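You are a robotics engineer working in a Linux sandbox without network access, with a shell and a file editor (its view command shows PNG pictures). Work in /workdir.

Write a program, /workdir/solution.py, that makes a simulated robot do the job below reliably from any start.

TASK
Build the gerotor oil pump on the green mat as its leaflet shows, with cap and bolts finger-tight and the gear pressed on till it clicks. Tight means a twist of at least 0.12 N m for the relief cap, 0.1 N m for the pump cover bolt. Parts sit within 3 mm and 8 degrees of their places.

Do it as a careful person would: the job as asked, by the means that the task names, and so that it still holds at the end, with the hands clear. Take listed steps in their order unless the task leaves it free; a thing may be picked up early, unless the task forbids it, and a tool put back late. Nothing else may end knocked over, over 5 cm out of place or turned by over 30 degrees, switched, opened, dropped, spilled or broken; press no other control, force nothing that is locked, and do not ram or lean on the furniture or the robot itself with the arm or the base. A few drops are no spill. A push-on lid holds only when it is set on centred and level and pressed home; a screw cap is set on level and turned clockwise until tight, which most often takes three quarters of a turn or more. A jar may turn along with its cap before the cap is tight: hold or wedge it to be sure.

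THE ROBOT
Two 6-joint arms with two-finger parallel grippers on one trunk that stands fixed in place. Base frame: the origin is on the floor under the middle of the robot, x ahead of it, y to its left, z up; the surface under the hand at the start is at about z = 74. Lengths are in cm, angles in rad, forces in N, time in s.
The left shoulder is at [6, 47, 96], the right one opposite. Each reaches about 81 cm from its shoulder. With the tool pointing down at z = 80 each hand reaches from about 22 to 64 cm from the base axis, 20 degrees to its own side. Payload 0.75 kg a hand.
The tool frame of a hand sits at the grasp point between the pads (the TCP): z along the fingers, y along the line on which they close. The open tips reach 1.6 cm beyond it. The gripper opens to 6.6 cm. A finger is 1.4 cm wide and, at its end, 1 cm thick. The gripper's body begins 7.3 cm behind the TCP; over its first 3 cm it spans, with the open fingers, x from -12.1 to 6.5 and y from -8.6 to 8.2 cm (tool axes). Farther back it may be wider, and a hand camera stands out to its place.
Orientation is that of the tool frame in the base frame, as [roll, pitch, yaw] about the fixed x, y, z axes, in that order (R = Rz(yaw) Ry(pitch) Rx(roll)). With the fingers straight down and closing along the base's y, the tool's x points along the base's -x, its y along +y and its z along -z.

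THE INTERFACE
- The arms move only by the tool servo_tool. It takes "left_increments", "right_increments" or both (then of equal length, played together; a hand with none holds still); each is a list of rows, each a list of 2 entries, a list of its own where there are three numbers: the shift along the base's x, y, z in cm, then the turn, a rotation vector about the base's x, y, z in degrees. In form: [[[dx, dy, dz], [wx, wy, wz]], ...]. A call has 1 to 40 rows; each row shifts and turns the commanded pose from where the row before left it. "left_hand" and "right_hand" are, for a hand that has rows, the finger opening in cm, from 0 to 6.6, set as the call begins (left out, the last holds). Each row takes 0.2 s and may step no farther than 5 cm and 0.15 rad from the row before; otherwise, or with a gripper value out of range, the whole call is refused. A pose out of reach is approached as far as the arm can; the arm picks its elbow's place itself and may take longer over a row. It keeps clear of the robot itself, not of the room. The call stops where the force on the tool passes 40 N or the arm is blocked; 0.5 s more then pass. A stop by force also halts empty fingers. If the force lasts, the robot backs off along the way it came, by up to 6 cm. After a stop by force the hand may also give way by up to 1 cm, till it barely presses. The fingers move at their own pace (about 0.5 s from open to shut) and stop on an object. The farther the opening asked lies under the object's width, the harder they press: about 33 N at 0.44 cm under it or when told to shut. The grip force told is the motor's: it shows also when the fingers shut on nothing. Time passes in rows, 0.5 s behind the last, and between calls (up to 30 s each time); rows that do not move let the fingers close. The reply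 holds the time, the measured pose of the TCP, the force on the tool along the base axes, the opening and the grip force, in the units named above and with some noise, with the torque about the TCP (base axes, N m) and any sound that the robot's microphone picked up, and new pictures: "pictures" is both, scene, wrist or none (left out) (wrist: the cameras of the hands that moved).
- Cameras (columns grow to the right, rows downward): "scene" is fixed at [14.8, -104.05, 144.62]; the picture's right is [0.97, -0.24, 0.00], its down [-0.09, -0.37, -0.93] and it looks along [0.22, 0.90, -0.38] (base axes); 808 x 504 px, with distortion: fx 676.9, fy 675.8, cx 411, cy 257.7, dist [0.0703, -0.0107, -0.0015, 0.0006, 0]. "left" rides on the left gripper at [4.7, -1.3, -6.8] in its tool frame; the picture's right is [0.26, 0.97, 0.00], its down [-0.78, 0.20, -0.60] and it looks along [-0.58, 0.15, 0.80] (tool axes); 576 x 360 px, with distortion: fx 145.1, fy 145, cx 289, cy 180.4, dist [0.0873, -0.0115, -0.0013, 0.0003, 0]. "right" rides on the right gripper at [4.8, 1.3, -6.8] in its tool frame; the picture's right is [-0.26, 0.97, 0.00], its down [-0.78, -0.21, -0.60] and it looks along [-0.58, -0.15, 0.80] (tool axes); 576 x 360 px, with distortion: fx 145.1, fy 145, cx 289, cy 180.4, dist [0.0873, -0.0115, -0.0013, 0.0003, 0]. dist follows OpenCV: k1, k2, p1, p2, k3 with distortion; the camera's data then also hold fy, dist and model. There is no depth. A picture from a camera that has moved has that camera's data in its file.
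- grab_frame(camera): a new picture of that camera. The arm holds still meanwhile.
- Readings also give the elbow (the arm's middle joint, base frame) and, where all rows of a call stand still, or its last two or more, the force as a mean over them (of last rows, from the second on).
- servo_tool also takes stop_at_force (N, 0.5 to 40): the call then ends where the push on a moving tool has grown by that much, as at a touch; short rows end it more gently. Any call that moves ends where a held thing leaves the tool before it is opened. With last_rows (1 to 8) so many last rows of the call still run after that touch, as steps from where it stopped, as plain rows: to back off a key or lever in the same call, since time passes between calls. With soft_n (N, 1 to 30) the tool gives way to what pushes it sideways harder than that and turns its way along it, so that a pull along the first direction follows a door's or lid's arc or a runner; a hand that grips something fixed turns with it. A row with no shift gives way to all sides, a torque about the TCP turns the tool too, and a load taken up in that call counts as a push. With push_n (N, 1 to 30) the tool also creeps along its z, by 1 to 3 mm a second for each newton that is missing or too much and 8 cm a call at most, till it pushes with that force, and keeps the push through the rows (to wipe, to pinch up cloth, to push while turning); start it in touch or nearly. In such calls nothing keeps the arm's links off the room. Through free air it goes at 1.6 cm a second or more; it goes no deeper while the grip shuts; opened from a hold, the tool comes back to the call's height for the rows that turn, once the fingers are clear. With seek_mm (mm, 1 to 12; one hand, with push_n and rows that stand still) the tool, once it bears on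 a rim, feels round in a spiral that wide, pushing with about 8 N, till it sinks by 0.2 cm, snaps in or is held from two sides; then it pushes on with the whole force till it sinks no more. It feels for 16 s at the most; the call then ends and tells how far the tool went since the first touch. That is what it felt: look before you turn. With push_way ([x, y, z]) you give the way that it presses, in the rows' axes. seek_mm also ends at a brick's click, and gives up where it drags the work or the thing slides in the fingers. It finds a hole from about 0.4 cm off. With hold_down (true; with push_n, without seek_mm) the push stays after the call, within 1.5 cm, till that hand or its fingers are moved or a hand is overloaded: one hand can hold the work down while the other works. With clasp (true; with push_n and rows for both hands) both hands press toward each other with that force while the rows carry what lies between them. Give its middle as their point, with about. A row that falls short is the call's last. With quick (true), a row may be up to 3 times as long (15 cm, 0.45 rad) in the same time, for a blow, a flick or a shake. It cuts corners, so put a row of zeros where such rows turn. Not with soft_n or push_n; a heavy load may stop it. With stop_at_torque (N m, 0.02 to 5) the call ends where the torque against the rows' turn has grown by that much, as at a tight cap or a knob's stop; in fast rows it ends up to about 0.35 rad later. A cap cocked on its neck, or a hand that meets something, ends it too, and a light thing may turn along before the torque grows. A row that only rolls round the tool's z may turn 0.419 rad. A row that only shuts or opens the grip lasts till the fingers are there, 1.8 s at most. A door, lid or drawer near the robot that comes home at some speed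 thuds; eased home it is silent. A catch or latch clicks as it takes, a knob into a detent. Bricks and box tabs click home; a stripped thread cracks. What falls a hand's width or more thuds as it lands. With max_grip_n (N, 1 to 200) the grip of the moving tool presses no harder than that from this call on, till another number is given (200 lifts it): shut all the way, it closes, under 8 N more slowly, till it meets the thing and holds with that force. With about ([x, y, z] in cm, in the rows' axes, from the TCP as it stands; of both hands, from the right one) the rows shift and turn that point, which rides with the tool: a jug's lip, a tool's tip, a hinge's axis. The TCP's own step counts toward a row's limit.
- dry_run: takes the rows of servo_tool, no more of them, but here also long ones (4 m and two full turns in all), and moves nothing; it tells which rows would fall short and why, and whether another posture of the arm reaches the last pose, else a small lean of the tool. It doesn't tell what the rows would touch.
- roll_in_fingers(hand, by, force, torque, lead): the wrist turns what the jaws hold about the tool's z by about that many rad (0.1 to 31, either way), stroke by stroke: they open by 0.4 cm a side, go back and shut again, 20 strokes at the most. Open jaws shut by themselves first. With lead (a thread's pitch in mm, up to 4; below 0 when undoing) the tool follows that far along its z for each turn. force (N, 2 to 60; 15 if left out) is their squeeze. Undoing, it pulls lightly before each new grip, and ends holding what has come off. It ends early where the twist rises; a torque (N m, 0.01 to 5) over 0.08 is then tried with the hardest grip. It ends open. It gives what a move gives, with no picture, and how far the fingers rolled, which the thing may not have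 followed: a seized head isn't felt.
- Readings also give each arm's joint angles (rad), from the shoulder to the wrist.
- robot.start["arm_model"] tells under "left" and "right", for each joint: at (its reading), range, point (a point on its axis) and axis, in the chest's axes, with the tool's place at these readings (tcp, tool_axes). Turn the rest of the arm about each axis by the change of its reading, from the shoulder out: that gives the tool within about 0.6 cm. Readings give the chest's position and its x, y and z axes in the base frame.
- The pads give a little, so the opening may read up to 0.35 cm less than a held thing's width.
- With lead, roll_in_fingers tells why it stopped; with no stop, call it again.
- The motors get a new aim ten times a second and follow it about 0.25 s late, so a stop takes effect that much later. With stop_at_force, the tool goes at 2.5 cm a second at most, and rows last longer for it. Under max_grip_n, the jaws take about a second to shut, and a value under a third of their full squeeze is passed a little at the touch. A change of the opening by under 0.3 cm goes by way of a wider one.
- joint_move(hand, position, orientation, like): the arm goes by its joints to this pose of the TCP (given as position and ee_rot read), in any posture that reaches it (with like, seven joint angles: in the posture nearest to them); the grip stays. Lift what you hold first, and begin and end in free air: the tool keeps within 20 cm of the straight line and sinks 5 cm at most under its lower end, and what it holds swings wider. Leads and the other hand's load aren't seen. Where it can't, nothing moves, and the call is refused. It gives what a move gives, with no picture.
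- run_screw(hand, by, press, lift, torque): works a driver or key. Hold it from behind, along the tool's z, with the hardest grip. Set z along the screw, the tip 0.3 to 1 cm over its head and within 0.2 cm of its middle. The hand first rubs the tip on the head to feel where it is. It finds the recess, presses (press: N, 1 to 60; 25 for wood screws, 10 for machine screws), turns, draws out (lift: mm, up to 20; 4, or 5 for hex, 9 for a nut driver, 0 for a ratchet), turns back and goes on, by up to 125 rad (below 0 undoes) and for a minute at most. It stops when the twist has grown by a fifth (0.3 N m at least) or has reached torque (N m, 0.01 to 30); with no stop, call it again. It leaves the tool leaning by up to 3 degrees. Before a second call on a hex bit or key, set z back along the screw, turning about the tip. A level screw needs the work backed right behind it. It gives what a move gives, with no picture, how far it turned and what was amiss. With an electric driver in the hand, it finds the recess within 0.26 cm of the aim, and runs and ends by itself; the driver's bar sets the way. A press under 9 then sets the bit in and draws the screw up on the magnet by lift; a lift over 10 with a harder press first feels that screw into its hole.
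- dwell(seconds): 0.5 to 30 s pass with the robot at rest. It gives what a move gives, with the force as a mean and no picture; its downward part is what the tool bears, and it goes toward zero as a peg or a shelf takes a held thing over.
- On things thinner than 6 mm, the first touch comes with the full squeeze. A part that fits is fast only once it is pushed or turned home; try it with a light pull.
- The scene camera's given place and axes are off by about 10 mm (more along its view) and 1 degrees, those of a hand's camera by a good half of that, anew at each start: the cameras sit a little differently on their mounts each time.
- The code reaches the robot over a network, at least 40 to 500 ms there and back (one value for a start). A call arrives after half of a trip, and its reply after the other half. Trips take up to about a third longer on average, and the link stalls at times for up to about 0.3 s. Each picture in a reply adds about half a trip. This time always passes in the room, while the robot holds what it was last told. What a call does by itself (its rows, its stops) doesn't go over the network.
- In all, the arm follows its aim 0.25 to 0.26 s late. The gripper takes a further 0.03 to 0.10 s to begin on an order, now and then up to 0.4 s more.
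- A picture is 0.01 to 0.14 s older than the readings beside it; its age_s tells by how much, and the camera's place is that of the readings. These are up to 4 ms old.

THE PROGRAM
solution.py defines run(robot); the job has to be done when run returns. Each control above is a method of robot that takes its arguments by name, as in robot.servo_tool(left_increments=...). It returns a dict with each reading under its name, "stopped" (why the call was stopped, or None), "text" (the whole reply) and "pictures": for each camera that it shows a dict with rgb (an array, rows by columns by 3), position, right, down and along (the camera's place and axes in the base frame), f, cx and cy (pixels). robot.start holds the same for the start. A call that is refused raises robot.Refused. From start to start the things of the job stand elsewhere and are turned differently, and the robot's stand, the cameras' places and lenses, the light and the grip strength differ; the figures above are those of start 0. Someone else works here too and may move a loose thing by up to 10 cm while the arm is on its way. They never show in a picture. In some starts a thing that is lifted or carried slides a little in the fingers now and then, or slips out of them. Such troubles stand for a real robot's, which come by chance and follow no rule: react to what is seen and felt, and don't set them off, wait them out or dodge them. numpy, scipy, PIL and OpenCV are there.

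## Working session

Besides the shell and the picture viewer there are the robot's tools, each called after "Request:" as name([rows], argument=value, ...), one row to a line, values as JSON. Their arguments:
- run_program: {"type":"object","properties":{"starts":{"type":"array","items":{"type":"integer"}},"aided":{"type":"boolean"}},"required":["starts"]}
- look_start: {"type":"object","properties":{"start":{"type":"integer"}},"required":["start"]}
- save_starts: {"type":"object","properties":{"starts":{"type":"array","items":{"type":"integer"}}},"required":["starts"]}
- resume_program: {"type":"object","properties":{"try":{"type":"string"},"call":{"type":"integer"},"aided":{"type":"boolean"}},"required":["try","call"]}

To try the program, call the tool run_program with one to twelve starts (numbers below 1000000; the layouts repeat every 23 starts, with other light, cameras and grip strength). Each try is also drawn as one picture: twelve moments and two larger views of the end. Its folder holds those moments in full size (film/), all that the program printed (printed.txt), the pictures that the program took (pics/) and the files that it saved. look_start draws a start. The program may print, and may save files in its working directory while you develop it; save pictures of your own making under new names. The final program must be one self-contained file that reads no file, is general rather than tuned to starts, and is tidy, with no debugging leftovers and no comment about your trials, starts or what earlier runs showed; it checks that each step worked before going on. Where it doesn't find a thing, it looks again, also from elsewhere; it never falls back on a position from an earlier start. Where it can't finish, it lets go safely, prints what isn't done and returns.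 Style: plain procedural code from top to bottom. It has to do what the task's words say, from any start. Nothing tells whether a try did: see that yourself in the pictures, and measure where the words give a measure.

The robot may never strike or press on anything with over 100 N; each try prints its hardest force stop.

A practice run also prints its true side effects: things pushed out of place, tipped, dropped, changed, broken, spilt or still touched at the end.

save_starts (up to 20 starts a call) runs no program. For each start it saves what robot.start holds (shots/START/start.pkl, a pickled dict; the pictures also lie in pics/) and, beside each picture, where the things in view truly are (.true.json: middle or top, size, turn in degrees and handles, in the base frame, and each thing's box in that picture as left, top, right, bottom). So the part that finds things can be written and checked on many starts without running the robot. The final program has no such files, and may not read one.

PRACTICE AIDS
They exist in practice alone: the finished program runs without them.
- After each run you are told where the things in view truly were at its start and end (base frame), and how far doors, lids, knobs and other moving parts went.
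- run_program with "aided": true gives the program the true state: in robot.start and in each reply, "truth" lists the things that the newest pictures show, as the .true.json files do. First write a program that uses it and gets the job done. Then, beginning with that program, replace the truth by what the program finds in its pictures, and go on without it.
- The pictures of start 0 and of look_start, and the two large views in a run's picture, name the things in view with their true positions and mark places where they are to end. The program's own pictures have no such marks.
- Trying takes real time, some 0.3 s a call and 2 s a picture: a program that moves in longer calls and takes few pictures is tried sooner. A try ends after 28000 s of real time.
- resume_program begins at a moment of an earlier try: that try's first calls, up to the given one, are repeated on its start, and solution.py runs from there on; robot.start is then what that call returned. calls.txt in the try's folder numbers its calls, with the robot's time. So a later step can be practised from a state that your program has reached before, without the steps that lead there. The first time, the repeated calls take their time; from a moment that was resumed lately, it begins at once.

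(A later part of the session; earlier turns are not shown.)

```bash
cd /workdir; cat src/s5_world.py src/s6_move.py
```

```text
# ---------------------------------------------------------------- what the robot believes
# One Kalman filter holds the errors of the joint readings, the play of each arm and the pose of every thing.
# Each node has six entries in it. A thing's parent is the room (None), a hand or the pump body.

HANDS = ("left", "right")
JOINTS = [0, 1, 3, 4, 5, 6]
NODES = [hand + part for hand in HANDS for part in (" joints", " play", "")] + THINGS
PLAY = np.array([0.12, 0.12, 0.1, 0.005, 0.005, 0.005])
BAND = np.array([0.002, 0.02, 0.0075, 0.0025, 0.0042, 0.0025])
world = {}


def slot(name):
    return slice(6 * NODES.index(name), 6 * NODES.index(name) + 6)


def known(name):
    return name in world["pose"]


def make_chain(start, hand):
    """The arm's joints. Those that count the other way round in a mirrored arm get a sign, so both arms read alike."""
    model = start["arm_model"][hand]
    chest = frame(start["chest position"], np.array(start["chest axes"], float).T)
    axes = np.array(model["axis"], float)[JOINTS] @ chest[:3, :3].T
    signs = np.where([1, 0, 0, 1, 0, 1], -np.sign(axes[0, 2]), 1)
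    tool = turn(turn_vector(np.array(model["tool_axes"], float).T))
    return {"at": np.array(model["at"], float)[JOINTS] * signs, "range": np.array(model["range"], float)[JOINTS],
            "signs": signs, "axes": axes * (signs / np.linalg.norm(axes, axis=1))[:, None],
            "points": carry(chest, np.array(model["point"], float)[JOINTS]), "tool": chest @ frame(model["tcp"], tool)}


def forward(chain, joints):
    """The tool's pose, and its shift and turn in base axes for a step of each joint."""
    turns = Rotation.from_rotvec(chain["axes"] * (joints - chain["at"])[:, None]).as_matrix()
    pose, points, axes = np.eye(4), [], []
    for point, axis, matrix in zip(chain["points"], chain["axes"], turns):
        points.append(carry(pose, point))
        axes.append(pose[:3, :3] @ axis)
        pose = pose @ frame(point - matrix @ point, matrix)
    pose = pose @ chain["tool"]
    return pose, np.vstack([np.cross(axes, pose[:3, 3] - points).T, np.transpose(axes)])


def solve_joints(chain, goal, joints):
    """The joint angles near the given ones that reach the goal, or None."""
    scale = np.array([1, 1, 1, 20, 20, 20])
    for _ in range(25):
        pose, rates = forward(chain, joints)
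        miss, rates = gap(pose, goal) * scale, rates * scale[:, None]
        if length(miss) < 0.002:
            return joints
        step = np.linalg.solve(rates.T @ rates + 0.02 * np.eye(6), rates.T @ miss)
        joints = joints + step / max(1, np.abs(step).max() / 0.4)
    return None


def read_pose(reply, hand):
    return frame(reply[hand + "_position"], Rotation.from_euler("xyz", reply[hand + "_ee_rot"]).as_matrix())


def set_node(name, parent, pose, spread):
    """Gives a node a new pose that owes nothing to what was believed before."""
    world["parent"][name], world["pose"][name] = parent, pose
    world["spread"][slot(name), :] = world["spread"][:, slot(name)] = 0
    doubt(name, spread)


def stand(name, pose, spread, lean=0.002):
    """Like set_node, for a thing that rests on the mat: it is free to shift and turn only on the level."""
    set_node(name, None, pose, np.zeros(6))
    doubt(name, [spread[0], spread[0], 0.02 + lean, lean, lean, spread[1]], LEVEL)


def doubt(name, spread, axes=None):
    """The node may have shifted and turned by so much, in its own axes or in those of a pose in the room."""
    turned = np.eye(6) if axes is None else np.kron(np.eye(2), where(name)[:3, :3].T @ axes[:3, :3])
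    world["spread"][slot(name), slot(name)] += turned @ np.diag(np.square(spread)) @ turned.T


def doubt_arm(hand):
    """Drops all certainty about an arm's errors, and keeps only the best guess at those of its joints."""
    world["spread"][slot(hand + " joints"), :] = world["spread"][:, slot(hand + " joints")] = 0
    doubt(hand + " joints", np.radians([2.5, 1.5, 2.5, 6, 3, 4]))
    set_node(hand + " play", hand + " joints", np.eye(4), PLAY)
    set_node(hand, hand + " play", np.eye(4), [0.15, 0.1, 0.3, 0.005, 0.007, 0.005])


def start_world(robot):
    world.clear()
    world.update(robot=robot, parent={}, pose={}, spread=np.zeros((6 * len(NODES),) * 2), walls=np.zeros((0, 3)),
                 working=None, heard="", astray=set(), failed=[], cleared=[])
    for hand in HANDS:
        told = inverse(read_pose(robot.start, hand)) @ make_view(robot.start["pictures"][hand])["told"]
        world[hand] = {"chain": make_chain(robot.start, hand), "mount": told, "error": np.zeros(6), "sag": np.zeros(6),
                       "band": BAND, "aim": None}
        doubt_arm(hand)
    take_readings(robot.start)


def take_readings(reply):
    """Notes where the motors stand. The farther an arm has gone, the less is known of its play."""
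    for hand in HANDS:
        arm = world[hand]
        pose, arm["angles"] = read_pose(reply, hand), reply[hand + "_joint angles"]
        rough = np.array(arm["angles"])[JOINTS] * arm["chain"]["signs"]
        joints = solve_joints(arm["chain"], pose, rough)
        keep = np.exp(-length(gap(arm.get("read", pose), pose) * [1, 1, 1, 10, 10, 10]) / 10)
        arm.update(read=pose, joints=rough if joints is None else joints, opening=reply[hand + "_gripper_width"])
        name = hand + " play"
        world["pose"][name] = nudge(keep * difference(np.eye(4), world["pose"][name]))
        world["spread"][slot(name), :] *= keep
        world["spread"][:, slot(name)] *= keep
        doubt(name, PLAY * np.sqrt(1 - keep ** 2))


def locate(name):
    """A node's pose in the room, and its step in its own axes for each entry of the filter."""
    rates = np.zeros((6, len(world["spread"])))
    if name is None:
        return np.eye(4), rates
    if name.endswith("joints"):
        arm = world[name.split()[0]]
        pose, turned = forward(arm["chain"], arm["joints"] + arm["error"])
        rates[:, slot(name)] = np.kron(np.eye(2), pose[:3, :3].T) @ turned
        return pose, rates
    base, rates = locate(world["parent"][name])
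    rates = passed_on(world["pose"][name]) @ rates
    rates[:, slot(name)] += np.eye(6)
    return base @ world["pose"][name], rates


def where(name):
    return locate(name)[0]


def relate(base, name):
    """Like locate, but as seen from another node."""
    (origin, origin_rates), (pose, rates) = locate(base), locate(name)
    pose = inverse(origin) @ pose
    return pose, rates - passed_on(pose) @ origin_rates


def attach(name, parent):
    """From now on the thing moves with this parent."""
    pose, rates = relate(parent, name)
    change = np.eye(len(world["spread"]))
    change[slot(name)] = rates
    world["spread"] = change @ world["spread"] @ change.T
    world["parent"][name], world["pose"][name] = parent, pose


def displace(name, step):
    """Moves a node by a known step in its own frame."""
    change = np.eye(len(world["spread"]))
    change[slot(name), slot(name)] = passed_on(step)
    world["spread"] = change @ world["spread"] @ change.T
    world["pose"][name] = world["pose"][name] @ step


def learn(rates, step, information):
    """Takes in a measurement that has moved the entries picked by the rates by this step."""
    shared = world["spread"] @ rates.T
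    before = np.linalg.inv(rates @ shared)
    gain = shared @ before
    spread = world["spread"] - gain @ shared.T + gain @ np.linalg.inv(before + information) @ gain.T
    world["spread"] = (spread + spread.T) / 2
    change = gain @ step
    for hand in HANDS:
        world[hand]["error"] = world[hand]["error"] + change[slot(hand + " joints")]
    for name in world["pose"]:
        world["pose"][name] = world["pose"][name] @ nudge(change[slot(name)])


def hand_view(hand, picture):
    view = make_view(picture)
    back = inverse(world[hand]["mount"])
    solids = finger_solids(world[hand]["opening"])
    fingers = [ConvexHull(carry(back, solid)).equations for solid in solids]
    return dict(view, hand=hand, joints=world[hand]["joints"], back=back, fingers=fingers)


def children_of(parent):
    return [name for name in THINGS if known(name) and world["parent"][name] == parent]


def edges_of(view, name):
    """The edges that the camera should see of a thing and of all that it carries, in the thing's own frame."""
    group, back = [name] + children_of(name), inverse(where(name))
    eye = (back @ where(view["hand"]) @ inverse(view["back"]))[:3, 3]
    others = [(shape_of(other), back @ where(other)) for other in THINGS if other not in group and known(other)]
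    screens = [(shape, place) for shape, place in others if length(np.cross(place[:3, 3], eye)) / length(eye)
               < np.abs(shape["bounds"]).max() + np.abs(shape_of(name)["bounds"]).max()]
    return visible_edges([(shape_of(member), back @ where(member)) for member in group], screens, eye)


def prominence(view, name):
    """A measure of how much a picture should show of a thing."""
    points = carry(view["back"] @ relate(view["hand"], name)[0], shape_of(name)["edges"][::5, :3])
    return in_sight(view, points, project(view, points)) @ (1 / np.linalg.norm(points, axis=1))


def match(view, name, farthest=45):
    """Fits a thing to the picture, within so many pixels of where it is believed to be."""
    pose, rates = relate(view["hand"], name)
    pose = view["back"] @ pose
    edges = edges_of(view, name) if prominence(view, name) else np.zeros((0, 8))
    fit = search_pose(view, pose, edges, rates @ world["spread"] @ rates.T, farthest)
    return dict(fit, rates=rates, step=difference(pose, fit["pose"]))


def measure(view, name, farthest=45):
    """Whether the picture shows the thing where it is believed to be; if so, the belief is corrected.
    The wider the search and the less there is to see, the better the fit has to be."""
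    fit = match(view, name, farthest)
    good = fit["score"] > 0.42 + np.clip(0.7 * (fit["reach"] - 3) / (fit["count"] + 1), 0, 0.3) and fit["strain"] < 30
    if good:
        learn(fit["rates"], fit["step"], fit["information"])
    return good
# ---------------------------------------------------------------- moving an arm
# A joint follows its aim only outside a dead band. Its sag is the middle of that band, its slack the aim's place in it.

DOWN = np.diag([-1.0, 1.0, -1.0])
STIFFNESS = np.array([4300, 21000, 45000, 2000, 3700, 1900])
ROLL = np.eye(6)[5]
WIDE, WRIST, ARM = 6.6, 20.0, 60.6


def aim_here(hand):
    """Commands the arm to where it stands. At the start and after a stop, that is the only way to know its aim."""
    arm = world[hand]
    arm["aim"], angles = arm["joints"], Rotation.from_matrix(arm["read"][:3, :3]).as_euler("xyz")
    take_readings(world["robot"].joint_move(hand=hand, position=arm["read"][:3, 3].tolist(), orientation=angles.tolist(),
                                            like=list(arm["angles"])))


def rows_along(chain, path):
    """(row, joints) for steps along a path of joint angles, none longer than a row may be."""
    rows = []
    for start, end in zip(path, path[1:]):
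        step = gap(forward(chain, start)[0], forward(chain, end)[0]).round(9)
        if length(step[:3]) > 4.8 or length(step[3:]) > (0.145 if (end - start)[:5].any() else 0.4):
            rows += rows_along(chain, [start, (start + end) / 2, end])
        else:
            rows.append(([step[:3].tolist(), np.degrees(step[3:]).tolist()], end))
    return rows


def drive(hand, path, opening=None, **options):
    """Leads the joints' aim along a path, one row for each of its points."""
    arm = world[hand]
    rows = rows_along(arm["chain"], [arm["aim"], *path])
    if opening is not None:
        options[hand + "_hand"] = float(np.clip(opening, 0, WIDE))
    for first in range(0, len(rows), 40):
        increments, aims = zip(*rows[first:first + 40])
        reply = world["robot"].servo_tool(**{hand + "_increments": list(increments)}, **options)
        take_readings(reply)
        arm["aim"], world["heard"] = aims[-1], world["heard"] + str(reply.get("heard") or "")
        if reply["stopped"]:
            aim_here(hand)
        for name in children_of(hand):
            if arm["opening"] < 0.5 or "left the tool" in (reply["stopped"] or ""):
                stand(name, upright(*where(name)[:2, 3], MAT, yaw_of(where(name))), (1.0, 0.2))
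                raise RuntimeError(f"the {name} slipped out of the fingers")
        if reply["stopped"]:
            break
    return reply


def pause(hand, rows=1, opening=None, **options):
    return drive(hand, [world[hand]["aim"]] * rows, opening, **options)


def slack_of(hand):
    return world[hand]["aim"] - world[hand]["joints"] - world[hand]["sag"]


def tool_pose(tips, facing, tilt=0.0):
    """The tool with its fingertips at a point, its camera looking along a heading and its fingers tilted that way."""
    return frame(tips, turn(UP * facing) @ turn((0, -tilt, 0)) @ DOWN) @ frame(-TIP)


def facing_of(tools):
    return np.arctan2(-tools[..., 0, 1], tools[..., 1, 1])


def from_shoulder(hand, point):
    """How far a point lies from the shoulder, level, and along which heading."""
    x, y = point[:2] - world[hand]["chain"]["points"][1, :2]
    return np.hypot(x, y), np.arctan2(y, x)


def postures(hand, tools):
    """For any number of tool poses: how far the wrist is from the shoulder, and the rough joint angles, elbow up."""
    across, ahead = tools[..., :3, 1], tools[..., :3, 2]
    wrist = tools[..., :3, 3] - WRIST * ahead - world[hand]["chain"]["points"][1]
    stretch = np.linalg.norm(wrist, axis=-1)
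    bearing, rise = np.arctan2(wrist[..., 1], wrist[..., 0]), np.arcsin(wrist[..., 2] / stretch)
    bend = np.arccos(np.minimum(stretch / ARM, 1))
    forearm = np.stack([np.cos(bend - rise) * np.cos(bearing), np.cos(bend - rise) * np.sin(bearing), np.sin(rise - bend)], -1)
    side = np.stack([-np.sin(bearing), np.cos(bearing), 0 * bearing], -1)
    hinge = np.cross(forearm, ahead)
    return stretch, np.stack([-bearing, np.pi / 2 - 0.2 - rise - bend, 2 * bend + 0.2,
                              np.arctan2(-(side * ahead).sum(-1), (side * hinge).sum(-1)),
                              np.arccos(np.clip((forearm * ahead).sum(-1), -1, 1)),
                              np.arctan2((np.cross(hinge, ahead) * across).sum(-1), (hinge * across).sum(-1))], -1)


def joints_for(hand, goal):
    """The readings at which the tool truly stands at the goal, or None if the arm can't get there."""
    arm = world[hand]
    goal = goal @ inverse(world["pose"][hand + " play"] @ world["pose"][hand])
    joints = solve_joints(arm["chain"], goal, postures(hand, goal)[1] + [0, -0.02, 0.04, 0, 0, 0])
    if joints is None:
        return None
    joints = joints - arm["error"]
    low, high = arm["chain"]["range"].T
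    return joints if (joints > low + 0.08).all() and (joints < high - 0.01).all() else None


def turn_joints(hand, change, pace=2.5, free=True, **options):
    """Turns the joints by so much, taking up their slack first. A move in free air shows where their bands end."""
    arm = world[hand]
    start, way = arm["joints"], np.sign(change) * (np.abs(change) > 1e-4)
    first = arm["aim"] + way * np.maximum(0, 0.9 * arm["band"] - way * slack_of(hand))
    poses = [forward(arm["chain"], first + change * share)[0] for share in np.linspace(0, 1, 7)]
    steps = np.array([gap(pose, after) for pose, after in zip(poses, poses[1:])])
    count = int(6 * max(np.linalg.norm(steps[:, :3], axis=1).max() / pace, np.linalg.norm(steps[:, 3:], axis=1).max() / 0.1)) + 1
    reply = drive(hand, [first + change * row / count for row in range(int(count < 4), count + 1)], **options)
    if reply["stopped"]:
        raise RuntimeError(f"the {hand} arm was stopped: {reply['stopped']}")
    if free:
        moved, slack, band = way * (arm["joints"] - start), slack_of(hand), arm["band"]
        trust = np.clip(moved / 0.05, 0.4, 1) * (moved > 0.004)
        surprise = slack - np.clip(slack + trust * (way * band - slack), -band, band)
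        if np.abs(change).max() < 0.08:
            arm["band"] = np.clip(band + way * surprise / 2, 0.85 * BAND, 1.45 * BAND)
        arm["sag"] = arm["sag"] + surprise - way * (arm["band"] - band)
    return reply


def move(hand, goal, **options):
    joints = joints_for(hand, goal)
    if joints is None:
        raise RuntimeError(f"the {hand} arm can't reach a pose")
    return turn_joints(hand, joints - world[hand]["joints"], **options)


def miss_of(hand, goal, point=TIP):
    """The shift that a point of the tool lacks, and the turn that the tool lacks, to a goal."""
    return gap(where(hand) @ frame(point), goal @ frame(point))


def rates_at(hand, point=TIP):
    """The shift of a point of the tool, and the tool's turn, for a step of each joint."""
    pose, rates = forward(world[hand]["chain"], world[hand]["joints"] + world[hand]["error"])
    rates[:3] += np.cross(rates[3:].T, pose[:3, :3] @ point).T
    return rates


def joint_steps(hand, step, allowed, point, sticky):
    """The joints' change for a step of a point of the tool. Sticky joints are left alone where the others can do."""
    step, rates = step / allowed, rates_at(hand, point) / allowed[:, None]
    change = np.linalg.solve(rates.T @ rates + np.eye(6), rates.T @ step)
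    for joint in sticky:
        others = rates * (np.arange(6) != joint)
        without = np.linalg.solve(others.T @ others + np.eye(6), others.T @ step)
        if length(others @ without - step) < 0.75:
            rates, change = others, without
    return change


def settle(hand, goal, point=TIP, tolerance=0.06, level=0.3, tries=5):
    """Creeps up on a goal in free air until a point of the tool is within the tolerance of its place sideways.
    The shoulder, which sticks the most, always comes from above."""
    allowed = np.array([tolerance, tolerance, level, 0.022, 0.022, tolerance / 6])
    for _ in range(tries):
        miss = miss_of(hand, goal, point)
        if max(length(miss[:2]) / tolerance, np.abs(miss / allowed).max()) < 1:
            return
        change = joint_steps(hand, miss, allowed, point, (1, 2, 5, 3, 0))
        if change[1] < -1e-4:
            turn_joints(hand, change + np.array([0, -0.025, 0, 0, 0.025, 0]))
            move(hand, goal, pace=0.6)
        else:
            turn_joints(hand, 0.85 * change)


def pressure(hand):
    """With how many newtons the hand presses down, by how far its aim lies beyond the dead bands."""
    rates, slack, band = rates_at(hand)[2], slack_of(hand), world[hand]["band"]
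    return -rates @ (slack - np.clip(slack, -band, band)) / (rates ** 2 / STIFFNESS).sum()


def pressing_aim(hand, force):
    """The aim at which the hand, where it stands, presses straight down with this force."""
    arm, rates = world[hand], rates_at(hand)[2]
    return arm["joints"] + arm["sag"] - force * rates / STIFFNESS - np.sign(force * rates) * arm["band"] * (np.abs(rates) > 12)


def press(hand, force):
    return drive(hand, np.linspace(world[hand]["aim"], pressing_aim(hand, force), 3 + int(force / 4))[1:])


def lower(hand, goal, point=TIP, force=4.0):
    """Goes down to a goal in short steps, or till it presses with this force. Tells how far it stays above the goal."""
    for _ in range(20):
        miss = miss_of(hand, goal, point)
        if miss[2] > -0.12 or pressure(hand) > force:
            break
        step = np.r_[0.8 * miss[:2], max(0.75 * miss[2], -0.5), 0.5 * miss[3:5], 0.7 * miss[5]]
        change = joint_steps(hand, step, np.array([0.04, 0.04, 0.08, 0.015, 0.015, 0.01]), point, (2, 5, 3, 0))
        turn_joints(hand, change, pace=0.3, free=False)
    return -miss_of(hand, goal, point)[2]
```

```bash
cd /workdir; cat dev/o.sh; cat dev/tracer.py; cat src/s3_parts.py | sed -n 1,95p
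```

```text
#!/bin/bash
# usage: o.sh RUN_START from-pattern keep-regex
awk "/$2/{f=1} f" /workdir/runs/${1%%_*}_start${1##*_}/out.txt | grep -v "TEXT.*stops so far" | grep -E "$3" | sed 's/ | est-true/ |/; s/foot //; s/truth //; s/  */ /g; s/\[ /[/g; s/ \]/]/g' | cut -c1-${W:-170}
"""wraps the main steps of sol with logging"""
from drv import *
import drv, functools
def short(a):
    if isinstance(a,str): return a
    if isinstance(a,np.ndarray) and a.shape==(4,4): return f'{a[:3,3].round(1)}t{np.degrees(min(tilt_of(a),lean_of(a))):.0f}'
    if isinstance(a,float): return f'{a:.2f}'
    return ''
def wrapf(name,after=None,before=True):
    f=getattr(sol,name)
    def g(*a,**k):
        flush()
        if before: print(f"# {name}",*[short(x) for x in a],f"@{D['calls']}")
        r=f(*a,**k); flush()
        if after: after(r,*a)
        return r
    setattr(sol,name,g)
def st(h,t=''):
    r=D['last']; print('  ',t,'tip',carry(where(h),TIP),'Fz',r[h+'_force'][2],'p %.1f'%pressure(h),'tw %.3f lag %.0f'%(twist_of(h,r),-1000*slack_of(h)[5]),'w',r[h+'_gripper_width'])
def inhand(n): P=world['pose'][n]; print('   in hand',n,P[:3,3],'axis',P[:3,2],'w',world[world['parent'][n]]['opening']); tr(n)
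def install():
    wrapf('survey',lambda r:[tr(n) for n in ('body','cover','inner rotor')]); wrapf('choose_arm',lambda r:print('   main',world['main']))
    wrapf('fit'); wrapf('inspect',lambda r,n:tr(n)); wrapf('pick',lambda r,h,n,g:inhand(n)); wrapf('put',lambda r,h,n,p:tr(n)); wrapf('insert',lambda r,n:tr(n,'body'))
    wrapf('check_hold',lambda r,v,n:(r or print('   not seen in hand',n),inhand(n)),False); wrapf('lower',lambda r,h,g,*a:print('   lowered %.2f'%r,'miss',miss_of(h,g,*a[:1])[:2],'p %.1f'%pressure(h)),False)
    wrapf('check_home',lambda r,n,*a:(print('   seated',r,world['pose'][n][:3,3],'lean %.0f yaw %.0f'%(np.degrees(lean_of(world['pose'][n])),np.degrees(yaw_of(world['pose'][n])))),tr(n,'body')))
    wrapf('screw_in',lambda r,n:tr(n,'body')); wrapf('press_on',lambda r,n:tr(n,'body')); wrapf('back_off'); wrapf('set_down'); wrapf('note_miss'); wrapf('regain',lambda r,n:(print('   regained',n,world['parent'][n],where(n)[:3,3]),tr(n,'body'))); wrapf('true_up',lambda r,n:tr(n,'body'))
    wrapf('take_hold',lambda r,h,n:(st(h,'hold %s z %.2f'%(r,world['pose'][n][2,3])),tr(n,'body')),False); wrapf('tighten',lambda r,h:print('   tight',r))
    wrapf('roll',lambda r,h,a,p=1,*x:st(h,'stroke' if p>.05 else 'creep %.0f'%(1000*world[h]['joints'][5])) if p<.2 else None,False)
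    wrapf('spot',lambda r,v,n,*a:print('   spot',n,*['%.2f%s'%(m,short(p)) for i,(m,p) in enumerate(r) if not any(rests_alike(n,p,q,.8) for _,q in r[:i])]) if r or 'mat' in world else None,False)
    _p=print
    def trouble(*a):
        flush(); _p(*a,f"@{D['calls']}")
        if 'slipped' in str(a[-1]): _p('    lost at',carry(where(world['working']),TIP),'body',where('body')[:2,3],'t',D['last']['time'])
        if a[0]=='Trouble:': _p('    at',' < '.join(f.name for f in traceback.extract_tb(sys.exc_info()[2])[::-1] if f.name not in('g','persist')))
    sol.print=trouble
def go(robot):
    begin(robot); install()
    try: sol.run(Spy(robot))
    except Exception: traceback.print_exc(file=sys.stdout)
    finally: end()
# ---------------------------------------------------------------- the kit and the gripper

MAT = 74.0
BODY_TOP, POCKET_FLOOR, ECCENTRIC = 2.76, 1.38, 0.29
TOWER, TOWER_TOP, NECK_TOP = (0.0, 5.83), 3.15, 4.1
EAR, PLATE, BOSS_TOP, SHAFT_TOP, RACK_TOP = 4.9, 0.62, 2.0, 5.5, 2.0


def outer_teeth(angle):
    angle = wrap(angle, 2 * np.pi / 5)
    chord = 0.82 ** 2 - (2.36 * np.sin(angle)) ** 2
    return np.minimum(2.2, np.where(chord > 0, 2.36 * np.cos(angle) - np.sqrt(np.abs(chord)), 9))


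def ears(radius, foot, top, kind):
    return [(ring(radius, (side * EAR, 0), 36), foot, top, kind) for side in (-1, 1)]


def port(angle):
    return box(3.5, 5.5, -0.8, 0.8) @ turn(UP * angle)[:2, :2].T, 0.3, 1.9, "blank"


SHAPES = {kind: make_shape(prisms) for kind, prisms in {
    "body": [(ring(4.0), 0, BODY_TOP, "solid"), *ears(1.12, 0, BODY_TOP, "solid"),
             (box(-4.6, 4.6, -0.8, 0.8), 0, BODY_TOP, "blank"), (box(-0.7, 0.7, 3.5, 5.5), 0, 1.8, "blank"),
             port(-np.pi / 3), port(-2 * np.pi / 3),
             (ring(1.3, TOWER), 0, TOWER_TOP, "solid"), (ring(0.91, TOWER, 36), TOWER_TOP, NECK_TOP, "solid"),
             (ring(0.675, TOWER, 30), 1, NECK_TOP, "hole"),
             (ring(2.865, (ECCENTRIC, 0)), POCKET_FLOOR, BODY_TOP, "hole"),
             (ring(0.635, count=30), -0.1, POCKET_FLOOR, "hole"), *ears(0.45, 0.5, BODY_TOP, "hole")],
    "outer rotor": [(ring(2.75), 0, 1.4, "solid"), (ring(outer_teeth), -0.1, 1.4, "hole")],
    "inner rotor": [(ring(0.6), -1.1, 0, "solid"), (ring(lambda a: 1.5 + 0.31 * np.cos(4 * a), count=80), 0, 1.38, "solid"),
                    (ring(0.6), 1.38, 3.6, "solid"), (ring(0.49), 3.6, SHAFT_TOP, "solid")],
    "plunger": [(ring(0.59), 0, 1.55, "solid")],
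    "spring": [(ring(0.55), 0, 2.35, "solid")],
    "cap": [(hexagon(2.17), 0, 1.9, "solid")],
    "cover": [(ring(3.99), 0, PLATE, "solid"), *ears(1.12, 0, PLATE, "solid"),
              (box(-4.6, 4.6, -0.7, 0.7), 0, PLATE, "blank"), (ring(1.38), PLATE, BOSS_TOP, "solid"),
              (ring(0.66), -0.1, BOSS_TOP, "hole"), *ears(0.46, -0.1, PLATE, "hole")],
    "bolt": [(ring(0.4), -1.5, 0, "solid"), (ring(0.85, count=30), 0, 0.18, "solid"), (hexagon(1.3), 0.18, 1.1, "solid")],
    "gear": [(ring(lambda a: 2.14 + 0.17 * np.clip(1.3 * np.cos(24 * a), -1, 1), count=192), 0, 0.95, "solid"),
             (ring(1.09), 0.95, 1.77, "solid"), (ring(0.57), -0.1, 1.77, "hole")],
    "rack": [(box(-2.85, 23.0, -1.6, 1.6, 0.3), 0, RACK_TOP, "solid")],
}.items()}
THINGS = ["body", "cover", "outer rotor", "gear", "rack", "cap", "inner rotor", "bolt 1", "bolt 2", "plunger", "spring"]
# Where the parts stand in the rack, and where they end on the body, in the order of the leaflet.
RACK_HOLES = {"inner rotor": upright(0, 0, RACK_TOP, 0.44), "bolt 1": upright(8.1, 0, RACK_TOP, np.pi / 6),
              "bolt 2": upright(13.6, 0, RACK_TOP, np.pi / 6), "spring": upright(19.6, 0, 0.9)}
SEATS = {"outer rotor": (ECCENTRIC, 0, POCKET_FLOOR), "inner rotor": (0, 0, POCKET_FLOOR), "plunger": (*TOWER, 0.6),
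         "spring": (*TOWER, 2.2), "cap": (*TOWER, 3.15), "cover": (0, 0, BODY_TOP), "bolt 1": (-EAR, 0, 3.48),
         "bolt 2": (EAR, 0, 3.48), "gear": (0, 0, POCKET_FLOOR + 3.55)}

TIP = np.array([0.19, 0.0, 1.67])
# Cuts through a finger in the tool's frame: z, x from and to, y from and to (outward from the opening).
FINGER = [(1.67, -0.3, 0.67, 0.0, 0.22), (-1.33, -1.36, 1.29, 0.15, 1.48), (-4.2, -2.4, 1.9, 0.2, 4.2)]
FINGER_EDGES = [((0.48, 0.0, 1.67), (-0.1, 0.0, 1.67)), ((-0.371, 0.02, 1.46), (-1.567, 0.341, -1.93)),
                ((0.716, 0.305, 1.46), (1.166, 1.23, -0.73))]


def kind_of(name):
    return name.rstrip(" 12")


def shape_of(name):
    return SHAPES[kind_of(name)]


def finger_solids(opening):
    """The corners of four convex pieces that make up the two fingers."""
    return [np.array([(x, side * (opening / 2 + y), z) for z, x0, x1, y0, y1 in cuts for x in (x0, x1) for y in (y0, y1)])
            for side in (-1, 1) for cuts in zip(FINGER, FINGER[1:])]


def finger_outline(opening):
    """The fingers' edges against the background, and the way out at each point."""
    edges, outward = [], []
    for side in (-1, 1):
        for label, (ends, way) in enumerate(zip(FINGER_EDGES, ((0, 0, 1), (0, -1, 0), (0, 1, 0)))):
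            a, b = (np.array(ends) + (0, opening / 2, 0)) * (1, side, 1)
            points = np.linspace(a, b, int(length(b - a) / 0.1))
            edges.append(np.c_[points, np.tile([*(b - a) / length(b - a), label + 5 * side, 1.0], (len(points), 1))])
            outward.append(np.tile(np.multiply(way, (1, side, 1)), (len(points), 1)))
    return np.vstack(edges), np.vstack(outward)


def gripper_boxes(opening):
    """Boxes (x, y and z, each from and to) round the gripper in the tool's frame."""
    fingers = [(-x, x, opening / 2, opening / 2 + y, z0, z1)
               for x, y, z0, z1 in ((0.8, 0.9, 0.3, 1.67), (1.35, 1.5, -1.4, 0.3), (2.0, 2.6, -3.5, -1.4), (2.5, 3.6, -7.3, -3.5))]
    return np.array(fingers + [(x0, x1, -y1, -y0, z0, z1) for x0, x1, y0, y1, z0, z1 in fingers]
                    + [(-2.8, 2.8, -8.7, 8.7, -11, -7.2), (2.8, 7.0, -2.8, 2.8, -9.5, -6.5),
                       (-12.3, -2.8, -3, 3, -16, -9.5), (-3.2, 3.2, -3.5, 3.5, -22, -11)]).reshape(-1, 3, 2)
```

```bash
cd /workdir; for s in 376 212 477; do echo == $s; grep -n "Trouble\|STOP\|lost" runs/024_start$s/out.txt | cut -c1-170 | head -30; wc -l runs/024_start$s/out.txt; done
```

```text
== 376
195:Trouble: the plunger did not go in @294
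341:   STOP 538 stopped in row 3 (left hand): the torque grew by the amount asked; the commanded pose is now the measured one
358:Trouble: the cap is stuck above its seat @558
379:   STOP 581 stopped in row 3 (left hand): the torque grew by the amount asked; the commanded pose is now the measured one
398:Trouble: the cap is stuck above its seat @604
457:Trouble: the cap was not found @691
479:   STOP 714 stopped in row 3 (left hand): the torque grew by the amount asked; the commanded pose is now the measured one
496:Trouble: the cap is stuck above its seat @735
518:   STOP 761 stopped in row 3 (left hand): the torque grew by the amount asked; the commanded pose is now the measured one
536:Trouble: the cap is stuck above its seat @785
558:   STOP 809 stopped in row 3 (left hand): the torque grew by the amount asked; the commanded pose is now the measured one
577:Trouble: the cap is stuck above its seat @832
599:   STOP 855 stopped in row 3 (left hand): the torque grew by the amount asked; the commanded pose is now the measured one
616:Trouble: the cap is stuck above its seat @879
638:   STOP 904 stopped in row 3 (left hand): the torque grew by the amount asked; the commanded pose is now the measured one
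663:Trouble: the cap is stuck above its seat @935
690:   STOP 962 stopped in row 3 (left hand): the torque grew by the amount asked; the commanded pose is now the measured one
708:Trouble: the cap is stuck above its seat @987
712 runs/024_start376/out.txt
== 212
276:Trouble: the body could not be brought within reach @433
539:Trouble: the body could not be brought within reach @821
802:Trouble: the body could not be brought within reach @1215
1065:Trouble: the body could not be brought within reach @1619
1328:Trouble: the body could not be brought within reach @2011
1591:Trouble: the body could not be brought within reach @2424
1854:Trouble: the body could not be brought within reach @2823
2117:Trouble: the body could not be brought within reach @3233
2382:Trouble: the body could not be brought within reach @3640
2386 runs/024_start212/out.txt
== 477
28:Trouble: the fingers met something on their way to the body @47
45:Trouble: the fingers met something on their way to the body @74
62:Trouble: the fingers met something on their way to the body @98
79:Trouble: the fingers met something on their way to the body @125
281:Trouble: the cap is not seen in its seat @417
344:Trouble: the cap was not found @506
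407:Trouble: the cap was not found @598
482:Trouble: the cap was not found @711
561:Trouble: the cap was not found @826
632:Trouble: the cap was not found @930
711:Trouble: the cap was not found @1052
782:Trouble: the cap was not found @1154
853:Trouble: the cap was not found @1257
857 runs/024_start477/out.txt
```

```bash
cd /workdir; sed -n 285,400p runs/024_start376/out.txt | sed 's/ | est-true/ |/; s/foot //; s/truth //; s/  */ /g; s/\[ /[/g; s/ \]/]/g' | cut -c1-190
```

```text
 pic 97 call 444 left 
 in hand cap [0.12 -0. 2.52] axis [0.01 0. -1.] w 2.13
 cap [52.8, 12.0, 79.0] yaw 29.0 tilt 1 [78.1, 80.0] | [0.08 0.82 -0.03] yaw -60.0 lean 1.0 
 in hand cap [0.12 -0. 2.52] axis [0.01 0. -1.] w 2.13
 cap [52.8, 12.0, 79.0] yaw 29.0 tilt 1 [78.1, 80.0] | [0.08 0.82 -0.03] yaw -60.0 lean 1.0 
# insert cap @444
 pic 98 call 447 left 
 in hand cap [0.12 0.01 2.52] axis [0.01 -0. -1.] w 2.13
 cap [46.9, 16.0, 81.8] yaw 28.0 tilt 0 [80.9, 82.8] | [0.13 0.8 0.02] yaw -59.5 lean 0.2 
 pic 99 call 454 left body:0.65/460/0 inner rotor:0.56/165/0 outer rotor:0.68/154/0 cover:0.75/211/0 cap:0.55/77/0 rack:0.62/97/0 gear:0.78/40/0 bolt 2:0.62/21/0 bolt 1:0.54/10/0
 pic 100 call 459 left body:0.65/464/0 inner rotor:0.55/166/0 outer rotor:0.67/155/0 cover:0.75/213/0 cap:0.57/77/0 gear:0.81/48/1 rack:0.63/93/0 bolt 2:0.60/21/0 bolt 1:0.64/6/0
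 lowered 0.03 miss [0.04 -0.03] p 0.0
 cap [46.8, 16.1, 78.8] yaw 27.0 tilt 0 [77.8, 79.7] | [0.09 0.81 -0.08] yaw -58.7 lean 0.5 
 body [47.0, 20.9, 76.0] yaw 178.0 tilt 0 [74.0, 78.1] | [0.08 0.84 0.04] yaw 0.3 lean 0.1 
# check_home cap @465
 pic 101 call 466 left body:0.70/483/0 cap:0.74/88/1 cap:0.74/88/6 cap:0.37/86/5 cap:0.73/84/5 cap:0.74/88/1
 seated True [0. 5.83 3.69] lean 0 yaw 179
 cap [46.8, 16.1, 78.8] yaw 27.0 tilt 0 [77.8, 79.7] | [0.11 0.82 -0.17] yaw -59.5 lean 0.1 
 body [47.0, 20.9, 76.0] yaw 178.0 tilt 0 [74.0, 78.1] | [0.07 0.89 0.04] yaw 0.1 lean 0.1 
# screw_in cap @466
 pic 102 call 469 left body:0.69/502/0 inner rotor:0.63/118/0 outer rotor:0.63/187/0 cover:0.77/209/0 cap:0.74/98/0 bolt 2:0.65/58/1 rack:0.65/198/2 gear:0.73/58/0 bolt 1:0.53/39/0
 pic 103 call 471 left body:0.66/535/0 inner rotor:0.54/147/0 outer rotor:0.69/165/0 cap:0.64/110/0 cover:0.76/191/0 bolt 2:0.65/36/1 rack:0.61/122/0 bolt 1:0.49/20/0 gear:0.82/17/0
 lowered 0.09 miss [0. -0.09] p 0.0
 hold True z 3.68 tip [47.06 16.54 78.56] Fz 0.3 p -0.0 tw -0.026 lag 4 w 2.12
 cap [46.8, 16.1, 78.8] yaw 27.0 tilt 0 [77.8, 79.7] | [0.13 0.8 -0.19] yaw -59.6 lean 0.2 
 body [47.0, 20.9, 76.1] yaw 178.0 tilt 0 [74.0, 78.1] | [0.07 0.87 -0.06] yaw 0.1 lean 0.1 
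 stroke tip [47.09 17.3 78.39] Fz 16.2 p 10.4 tw -0.034 lag 15 w 2.12
 pic 104 call 482 left body:0.62/595/0 inner rotor:0.53/179/0 outer rotor:0.68/167/0 cap:0.66/116/1 cover:0.77/160/0 rack:0.61/49/0
 hold True z 3.65 tip [47.25 16.08 78.8] Fz -0.8 p -0.0 tw 0.044 lag -4 w 2.12
 cap [46.7, 16.1, 78.7] yaw 148.0 tilt 0 [77.7, 79.6] | [0.17 0.79 -0.11] yaw 60.2 lean 0.2 
 body [46.9, 20.8, 76.0] yaw 177.0 tilt 0 [74.0, 78.1] | [0.16 0.95 0.04] yaw 0.9 lean 0.1 
 stroke tip [47.33 17.53 78.29] Fz 13.2 p 8.7 tw 0.003 lag 6 w 2.12
 pic 105 call 493 left body:0.59/528/1 inner rotor:0.55/114/2 gear:0.65/128/0 outer rotor:0.68/135/1 cap:0.64/120/1 cover:0.67/169/4 rack:0.56/118/0
 hold True z 3.54 tip [47.08 16.07 78.64] Fz -0.5 p 0.0 tw 0.085 lag 1 w 2.14
 cap [46.6, 15.9, 78.6] yaw -92.0 tilt 0 [77.6, 79.5] | [0.26 0.85 -0.13] yaw -59.7 lean 0.2 
 body [46.9, 20.7, 76.0] yaw 176.0 tilt 0 [74.0, 78.1] | [0.14 0.92 0.04] yaw 2.0 lean 0.2 
 stroke tip [47.13 17.26 78.38] Fz 14.2 p 10.2 tw -0.102 lag 6 w 2.11
 pic 106 call 503 left body:0.61/517/1 inner rotor:0.61/94/0 gear:0.66/125/0 outer rotor:0.62/129/1 cap:0.63/118/0 cover:0.70/160/8 rack:0.58/110/0
 hold True z 3.42 tip [46.82 16.14 78.18] Fz 0.0 p -0.0 tw 0.104 lag 5 w 2.12
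 cap [46.5, 15.7, 78.5] yaw 28.0 tilt 0 [77.5, 79.4] | [0.27 0.92 -0.15] yaw -178.1 lean 0.2 
 body [46.9, 20.5, 76.1] yaw 175.0 tilt 0 [74.0, 78.1] | [0.12 0.98 -0.06] yaw 2.1 lean 0.2 
 stroke tip [46.82 16.97 77.93] Fz 17.3 p 10.0 tw -0.049 lag 6 w 2.14
 pic 107 call 513 left body:0.62/541/1 gear:0.66/135/0 inner rotor:0.68/88/0 cap:0.59/120/0 outer rotor:0.68/124/1 cover:0.72/146/3 rack:0.59/98/0
 hold True z 3.32 tip [46.83 15.91 78.66] Fz -0.2 p -0.0 tw 0.126 lag 5 w 2.12
 cap [46.3, 15.7, 78.4] yaw 149.0 tilt 0 [77.4, 79.3] | [0.29 0.82 -0.15] yaw 61.3 lean 0.2 
 body [46.8, 20.4, 76.0] yaw 174.0 tilt 0 [74.0, 78.1] | [0.19 0.98 0.04] yaw 1.4 lean 0.2 
 stroke tip [46.8 17.07 78.42] Fz 13.3 p 10.1 tw -0.105 lag 6 w 2.12
 pic 108 call 524 left body:0.65/514/1 gear:0.66/131/0 inner rotor:0.67/85/0 outer rotor:0.69/132/1 cap:0.58/116/0 cover:0.71/155/2 rack:0.59/114/0
 hold True z 3.22 tip [46.34 16.07 77.95] Fz -0.8 p 0.0 tw -0.020 lag -4 w 2.13
 cap [46.0, 15.5, 78.3] yaw -90.0 tilt 0 [77.3, 79.2] | [0.43 0.94 -0.15] yaw -59.6 lean 0.2 
 body [46.7, 20.2, 76.0] yaw 172.0 tilt 0 [74.0, 78.1] | [0.23 1.09 0.04] yaw 2.2 lean 0.2 
 stroke tip [46.34 16.63 77.79] Fz 14.6 p 10.5 tw 0.052 lag 17 w 2.13
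 pic 109 call 533 left body:0.60/493/2 gear:0.65/141/0 cap:0.59/116/1 inner rotor:0.58/74/3 outer rotor:0.64/112/2 cover:0.70/133/1 rack:0.61/105/0
 hold True z 3.12 tip [46.55 15.76 78.42] Fz -0.8 p 0.0 tw 0.110 lag -0 w 2.11
 cap [46.0, 15.5, 78.2] yaw 31.0 tilt 0 [77.2, 79.1] | [0.16 0.83 -0.16] yaw -179.6 lean 0.2 
 body [46.7, 20.2, 76.1] yaw 171.0 tilt 0 [74.0, 78.1] | [0.16 0.97 -0.06] yaw 0.9 lean 0.2 
 STOP 538 stopped in row 3 (left hand): the torque grew by the amount asked; the commanded pose is now the measured one
 stroke tip [46.35 15.7 78.35] Fz 5.7 p 0.3 tw -0.053 lag -8 w 2.1
# tighten left @539
 creep 2433 tip [46.36 15.66 78.25] Fz 21.3 p 13.3 tw 0.134 lag 14 w 2.1
 creep 2411 tip [46.34 15.66 78.24] Fz 22.2 p 13.2 tw 0.270 lag 22 w 2.1
 creep 2384 tip [46.31 15.66 78.23] Fz 22.4 p 13.1 tw 0.285 lag 25 w 2.11
 creep 2356 tip [46.28 15.65 78.22] Fz 23.4 p 13.1 tw 0.330 lag 27 w 2.11
 creep 2321 tip [46.25 15.68 78.2] Fz 22.2 p 12.9 tw 0.290 lag 22 w 2.11
 tight True
# check_home cap @549
 pic 110 call 550 left body:0.34/319/7
 pic 111 call 553 left body:0.42/560/7
 pic 112 call 556 left body:0.30/362/3
 pic 113 call 558 left body:0.32/343/1
 seated False [0. 5.83 3.15] lean 0 yaw -71
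 cap [45.9, 15.6, 78.2] yaw 14.0 tilt 0 [77.2, 79.1] | [0.28 0.75 -0.12] yaw 57.0 lean 0.2 
 body [47.2, 20.2, 76.0] yaw 165.0 tilt 0 [74.0, 78.1] | [-0.34 0.97 0.04] yaw 6.9 lean 0.2 
Trouble: the cap is stuck above its seat @558
 at screw_in < fit
# back_off @558
# regain cap @562
 pic 114 call 565 left body:0.44/410/2 cover:0.76/146/1 gear:0.72/234/1 inner rotor:0.65/74/4 outer rotor:0.51/170/0 cap:0.69/90/4 rack:0.16/14/0 body:0.72/418/1
# check_home cap 0.20 @565
 pic 115 call 566 left body:0.74/417/0 cap:0.79/76/1 cap:0.78/74/3 cap:0.73/86/10 cap:0.76/89/6 cap:0.79/76/1
 seated True [0. 5.83 3.15] lean 0 yaw -61
 cap [45.9, 15.6, 78.2] yaw 14.0 tilt 0 [77.2, 79.1] | [0.18 0.81 -0.12] yaw 60.3 lean 0.2 
 body [47.2, 20.2, 76.0] yaw 165.0 tilt 0 [74.0, 78.1] | [0.13 0.91 0.04] yaw 0.1 lean 0.2 
 regained cap body [46.08 16.41 77.13]
 cap [45.9, 15.6, 78.2] yaw 14.0 tilt 0 [77.2, 79.1] | [0.18 0.81 -0.12] yaw 60.3 lean 0.2 
 body [47.2, 20.2, 76.0] yaw 165.0 tilt 0 [74.0, 78.1] | [0.13 0.91 0.04] yaw 0.1 lean 0.2 
# fit cap @566
# screw_in cap @566
 pic 116 call 569 left body:0.67/490/1 inner rotor:0.59/129/1 cover:0.76/314/0 outer rotor:0.62/176/1 cap:0.70/96/1 bolt 1:0.64/66/1 rack:0.71/154/1 bolt 2:0.83/5/0
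 pic 117 call 571 left body:0.62/538/0 inner rotor:0.50/166/1 cover:0.73/299/0 outer rotor:0.64/162/1 cap:0.65/107/0 bolt 1:0.53/78/1 rack:0.63/146/0
 lowered -0.04 miss [-0.01 0.04] p 0.0
 hold True z 3.13 tip [45.98 16.13 77.78] Fz 0.1 p 0.0 tw 0.035 lag 7 w 2.13
 cap [45.7, 15.6, 78.2] yaw 13.0 tilt 0 [77.2, 79.1] | [0.44 0.81 -0.14] yaw 61.3 lean 0.2 
 body [47.0, 20.2, 76.1] yaw 164.0 tilt 0 [74.0, 78.1] | [0.37 0.93 -0.06] yaw 1.1 lean 0.2 
 STOP 581 stopped in row 3 (left hand): the torque grew by the amount asked; the commanded pose is now the measured one
 stroke tip [45.99 16.14 77.73] Fz 6.3 p 1.9 tw -0.039 lag 5 w 2.13
# tighten left @582
 creep 2346 tip [46. 16.13 77.69] Fz 20.9 p 13.7 tw 0.071 lag 20 w 2.13
 creep 2319 tip [45.99 16.13 77.69] Fz 19.7 p 13.7 tw 0.110 lag 23 w 2.13
 creep 2293 tip [45.96 16.13 77.69] Fz 20.4 p 13.7 tw 0.194 lag 28 w 2.14
 creep 2270 tip [45.93 16.12 77.66] Fz 22.2 p 13.6 tw 0.285 lag 34 w 2.14
 creep 2244 tip [45.91 16.13 77.67] Fz 22.2 p 13.6 tw 0.255 lag 38 w 2.14
 creep 2209 tip [45.88 16.14 77.67] Fz 23.8 p 13.6 tw 0.265 lag 33 w 2.14
 creep 2181 tip [45.86 16.15 77.66] Fz 25.1 p 13.5 tw 0.321 lag 35 w 2.14
 tight True
# check_home cap @594
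 pic 118 call 595 left body:0.27/366/2
 pic 119 call 598 left body:0.19/535/1
 pic 120 call 600 left body:0.30/430/7
 pic 121 call 604 left body:0.31/581/9
 seated False [0. 5.83 3.15] lean 0 yaw -74
 cap [45.7, 15.7, 78.2] yaw 2.0 tilt 0 [77.2, 79.1] | [0.42 0.73 -0.12] yaw 59.1 lean 0.2 
 body [47.8, 19.9, 76.0] yaw 153.0 tilt 0 [74.0, 78.1] | [-0.43 1.23 0.04] yaw 12.1 lean 0.2 
Trouble: the cap is stuck above its seat @604
 at screw_in < fit
# back_off @604
```

```bash
cd /workdir; sed -n 1,280p runs/024_start212/out.txt | grep -v " pic \|spot\|in hand\|lowered" | sed 's/ | est-true.*//; s/foot //; s/truth //; s/  */ /g; s/\[ /[/g; s/ \]/]/g' | cut -c1-120 | awk '!s[$0]++' | head -120
```

```text
# survey @0
 body [46.7, -17.3, 76.0] yaw 105.0 tilt 0 [74.0, 78.1]
 cover [58.0, 2.1, 75.0] yaw -119.0 tilt 0 [74.0, 76.0]
 inner rotor [37.5, 15.1, 78.2] yaw -65.0 tilt 0 [74.9, 81.5]
# choose_arm @30
 main left
# inspect body @30
# inspect outer rotor @35
 outer rotor [46.1, 12.1, 74.7] yaw -124.0 tilt 0 [74.0, 75.4]
# pick left outer rotor [-0. 0.1 2.5]t14 @38
 outer rotor [46.2, 11.9, 78.4] yaw -123.0 tilt 0 [77.6, 79.1]
# put left outer rotor [61.4 18.6 74.]t0 @58
 outer rotor [61.0, 18.5, 76.8] yaw -84.0 tilt 1 [76.0, 77.5]
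 outer rotor [60.9, 18.3, 74.7] yaw -84.0 tilt 0 [74.0, 75.4]
# inspect body @74
# inspect gear @79
 gear [32.8, -5.5, 74.9] yaw -177.0 tilt 0 [74.0, 75.8]
# pick left gear [0. -0. 2.8]t7 @82
 gear [32.7, -5.5, 78.7] yaw -177.0 tilt 1 [77.7, 79.6]
# put left gear [43.9 3.4 74.]t0 @102
 gear [43.2, 3.1, 77.6] yaw 180.0 tilt 1 [76.7, 78.5]
 gear [43.0, 3.3, 74.9] yaw -180.0 tilt 0 [74.0, 75.8]
# inspect body @119
# pick right body [-2.7 -1.9 3.3]t0 @124
 body [46.9, -17.0, 79.6] yaw 103.0 tilt 0 [77.5, 81.7]
# put right body [47.8 -7.9 74.]t0 @142
 body [46.3, -7.1, 77.8] yaw 29.0 tilt 0 [75.7, 79.9]
 body [46.4, -7.1, 76.0] yaw 30.0 tilt 0 [74.0, 78.1]
# inspect body @156
# inspect cap @159
 cap [48.1, -0.6, 74.9] yaw 57.0 tilt 0 [74.0, 75.9]
# pick left cap [0.2 0.4 2.7]t27 @162
 cap [48.5, -0.6, 78.3] yaw 57.0 tilt 1 [77.4, 79.3]
# put left cap [51.7 5.3 74.]t0 @181
 cap [50.8, 5.4, 76.2] yaw 91.0 tilt 1 [75.2, 77.2]
 cap [50.8, 5.2, 74.9] yaw 91.0 tilt 0 [74.0, 75.9]
# inspect body @197
# inspect gear @200
# pick right gear [-0.1 -0.1 2.8]t14 @203
 gear [43.0, 3.1, 78.3] yaw 180.0 tilt 0 [77.4, 79.2]
# put right gear [36.1 -13.6 74.]t0 @220
 gear [35.1, -14.1, 77.0] yaw 180.0 tilt 1 [76.0, 77.9]
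 gear [35.3, -13.6, 74.9] yaw 180.0 tilt 0 [74.0, 75.8]
# inspect body @236
# inspect cover @239
# pick left cover [0.2 0.6 2.5]t33 @242
 cover [57.7, 2.5, 78.4] yaw -117.0 tilt 0 [77.4, 79.4]
# put left cover [49.7 16.7 74.]t0 @264
 cover [49.1, 16.5, 77.2] yaw 151.0 tilt 1 [76.2, 78.3]
 cover [49.1, 16.6, 75.0] yaw 153.0 tilt 0 [74.0, 76.0]
# inspect body @280
# inspect cover @284
# pick left cover [-0. -0.5 2.6]t27 @287
 cover [49.1, 16.7, 78.7] yaw 153.0 tilt 0 [77.7, 79.8]
# put left cover [59.5 7.2 74.]t0 @302
 cover [58.6, 7.0, 76.9] yaw -120.0 tilt 0 [75.8, 77.9]
 cover [58.8, 6.9, 75.0] yaw -120.0 tilt 0 [74.0, 76.0]
# inspect body @319
# inspect gear @322
# pick left gear [-0.1 0.4 2.8]t27 @325
 gear [35.3, -13.8, 79.3] yaw -173.0 tilt 1 [78.3, 80.2]
# put left gear [49.7 14.8 74.]t0 @340
 gear [48.7, 14.8, 76.3] yaw 177.0 tilt 3 [75.3, 77.4]
 gear [49.0, 14.5, 74.9] yaw 180.0 tilt 0 [74.0, 75.8]
# inspect body @355
# inspect gear @358
# pick left gear [0. 0.5 2.8]t27 @361
 gear [49.3, 14.3, 78.9] yaw 179.0 tilt 1 [77.9, 79.8]
# put left gear [36.1 -13.6 74.]t0 @378
 gear [35.3, -13.8, 76.7] yaw -165.0 tilt 0 [75.8, 77.7]
 gear [35.4, -13.8, 74.9] yaw -171.0 tilt 0 [74.0, 75.8]
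# inspect body @395
# inspect cover @398
# pick left cover [0. 0.5 2.6]t27 @401
 cover [58.9, 6.7, 78.9] yaw -120.0 tilt 0 [77.9, 80.0]
# put left cover [49.7 14.8 74.]t0 @418
 cover [49.0, 14.7, 76.7] yaw 150.0 tilt 1 [75.7, 77.8]
 cover [48.9, 14.4, 75.0] yaw 150.0 tilt 0 [74.0, 76.0]
Trouble: the body could not be brought within reach @433
 at place_body
# back_off @433
# inspect body @437
```

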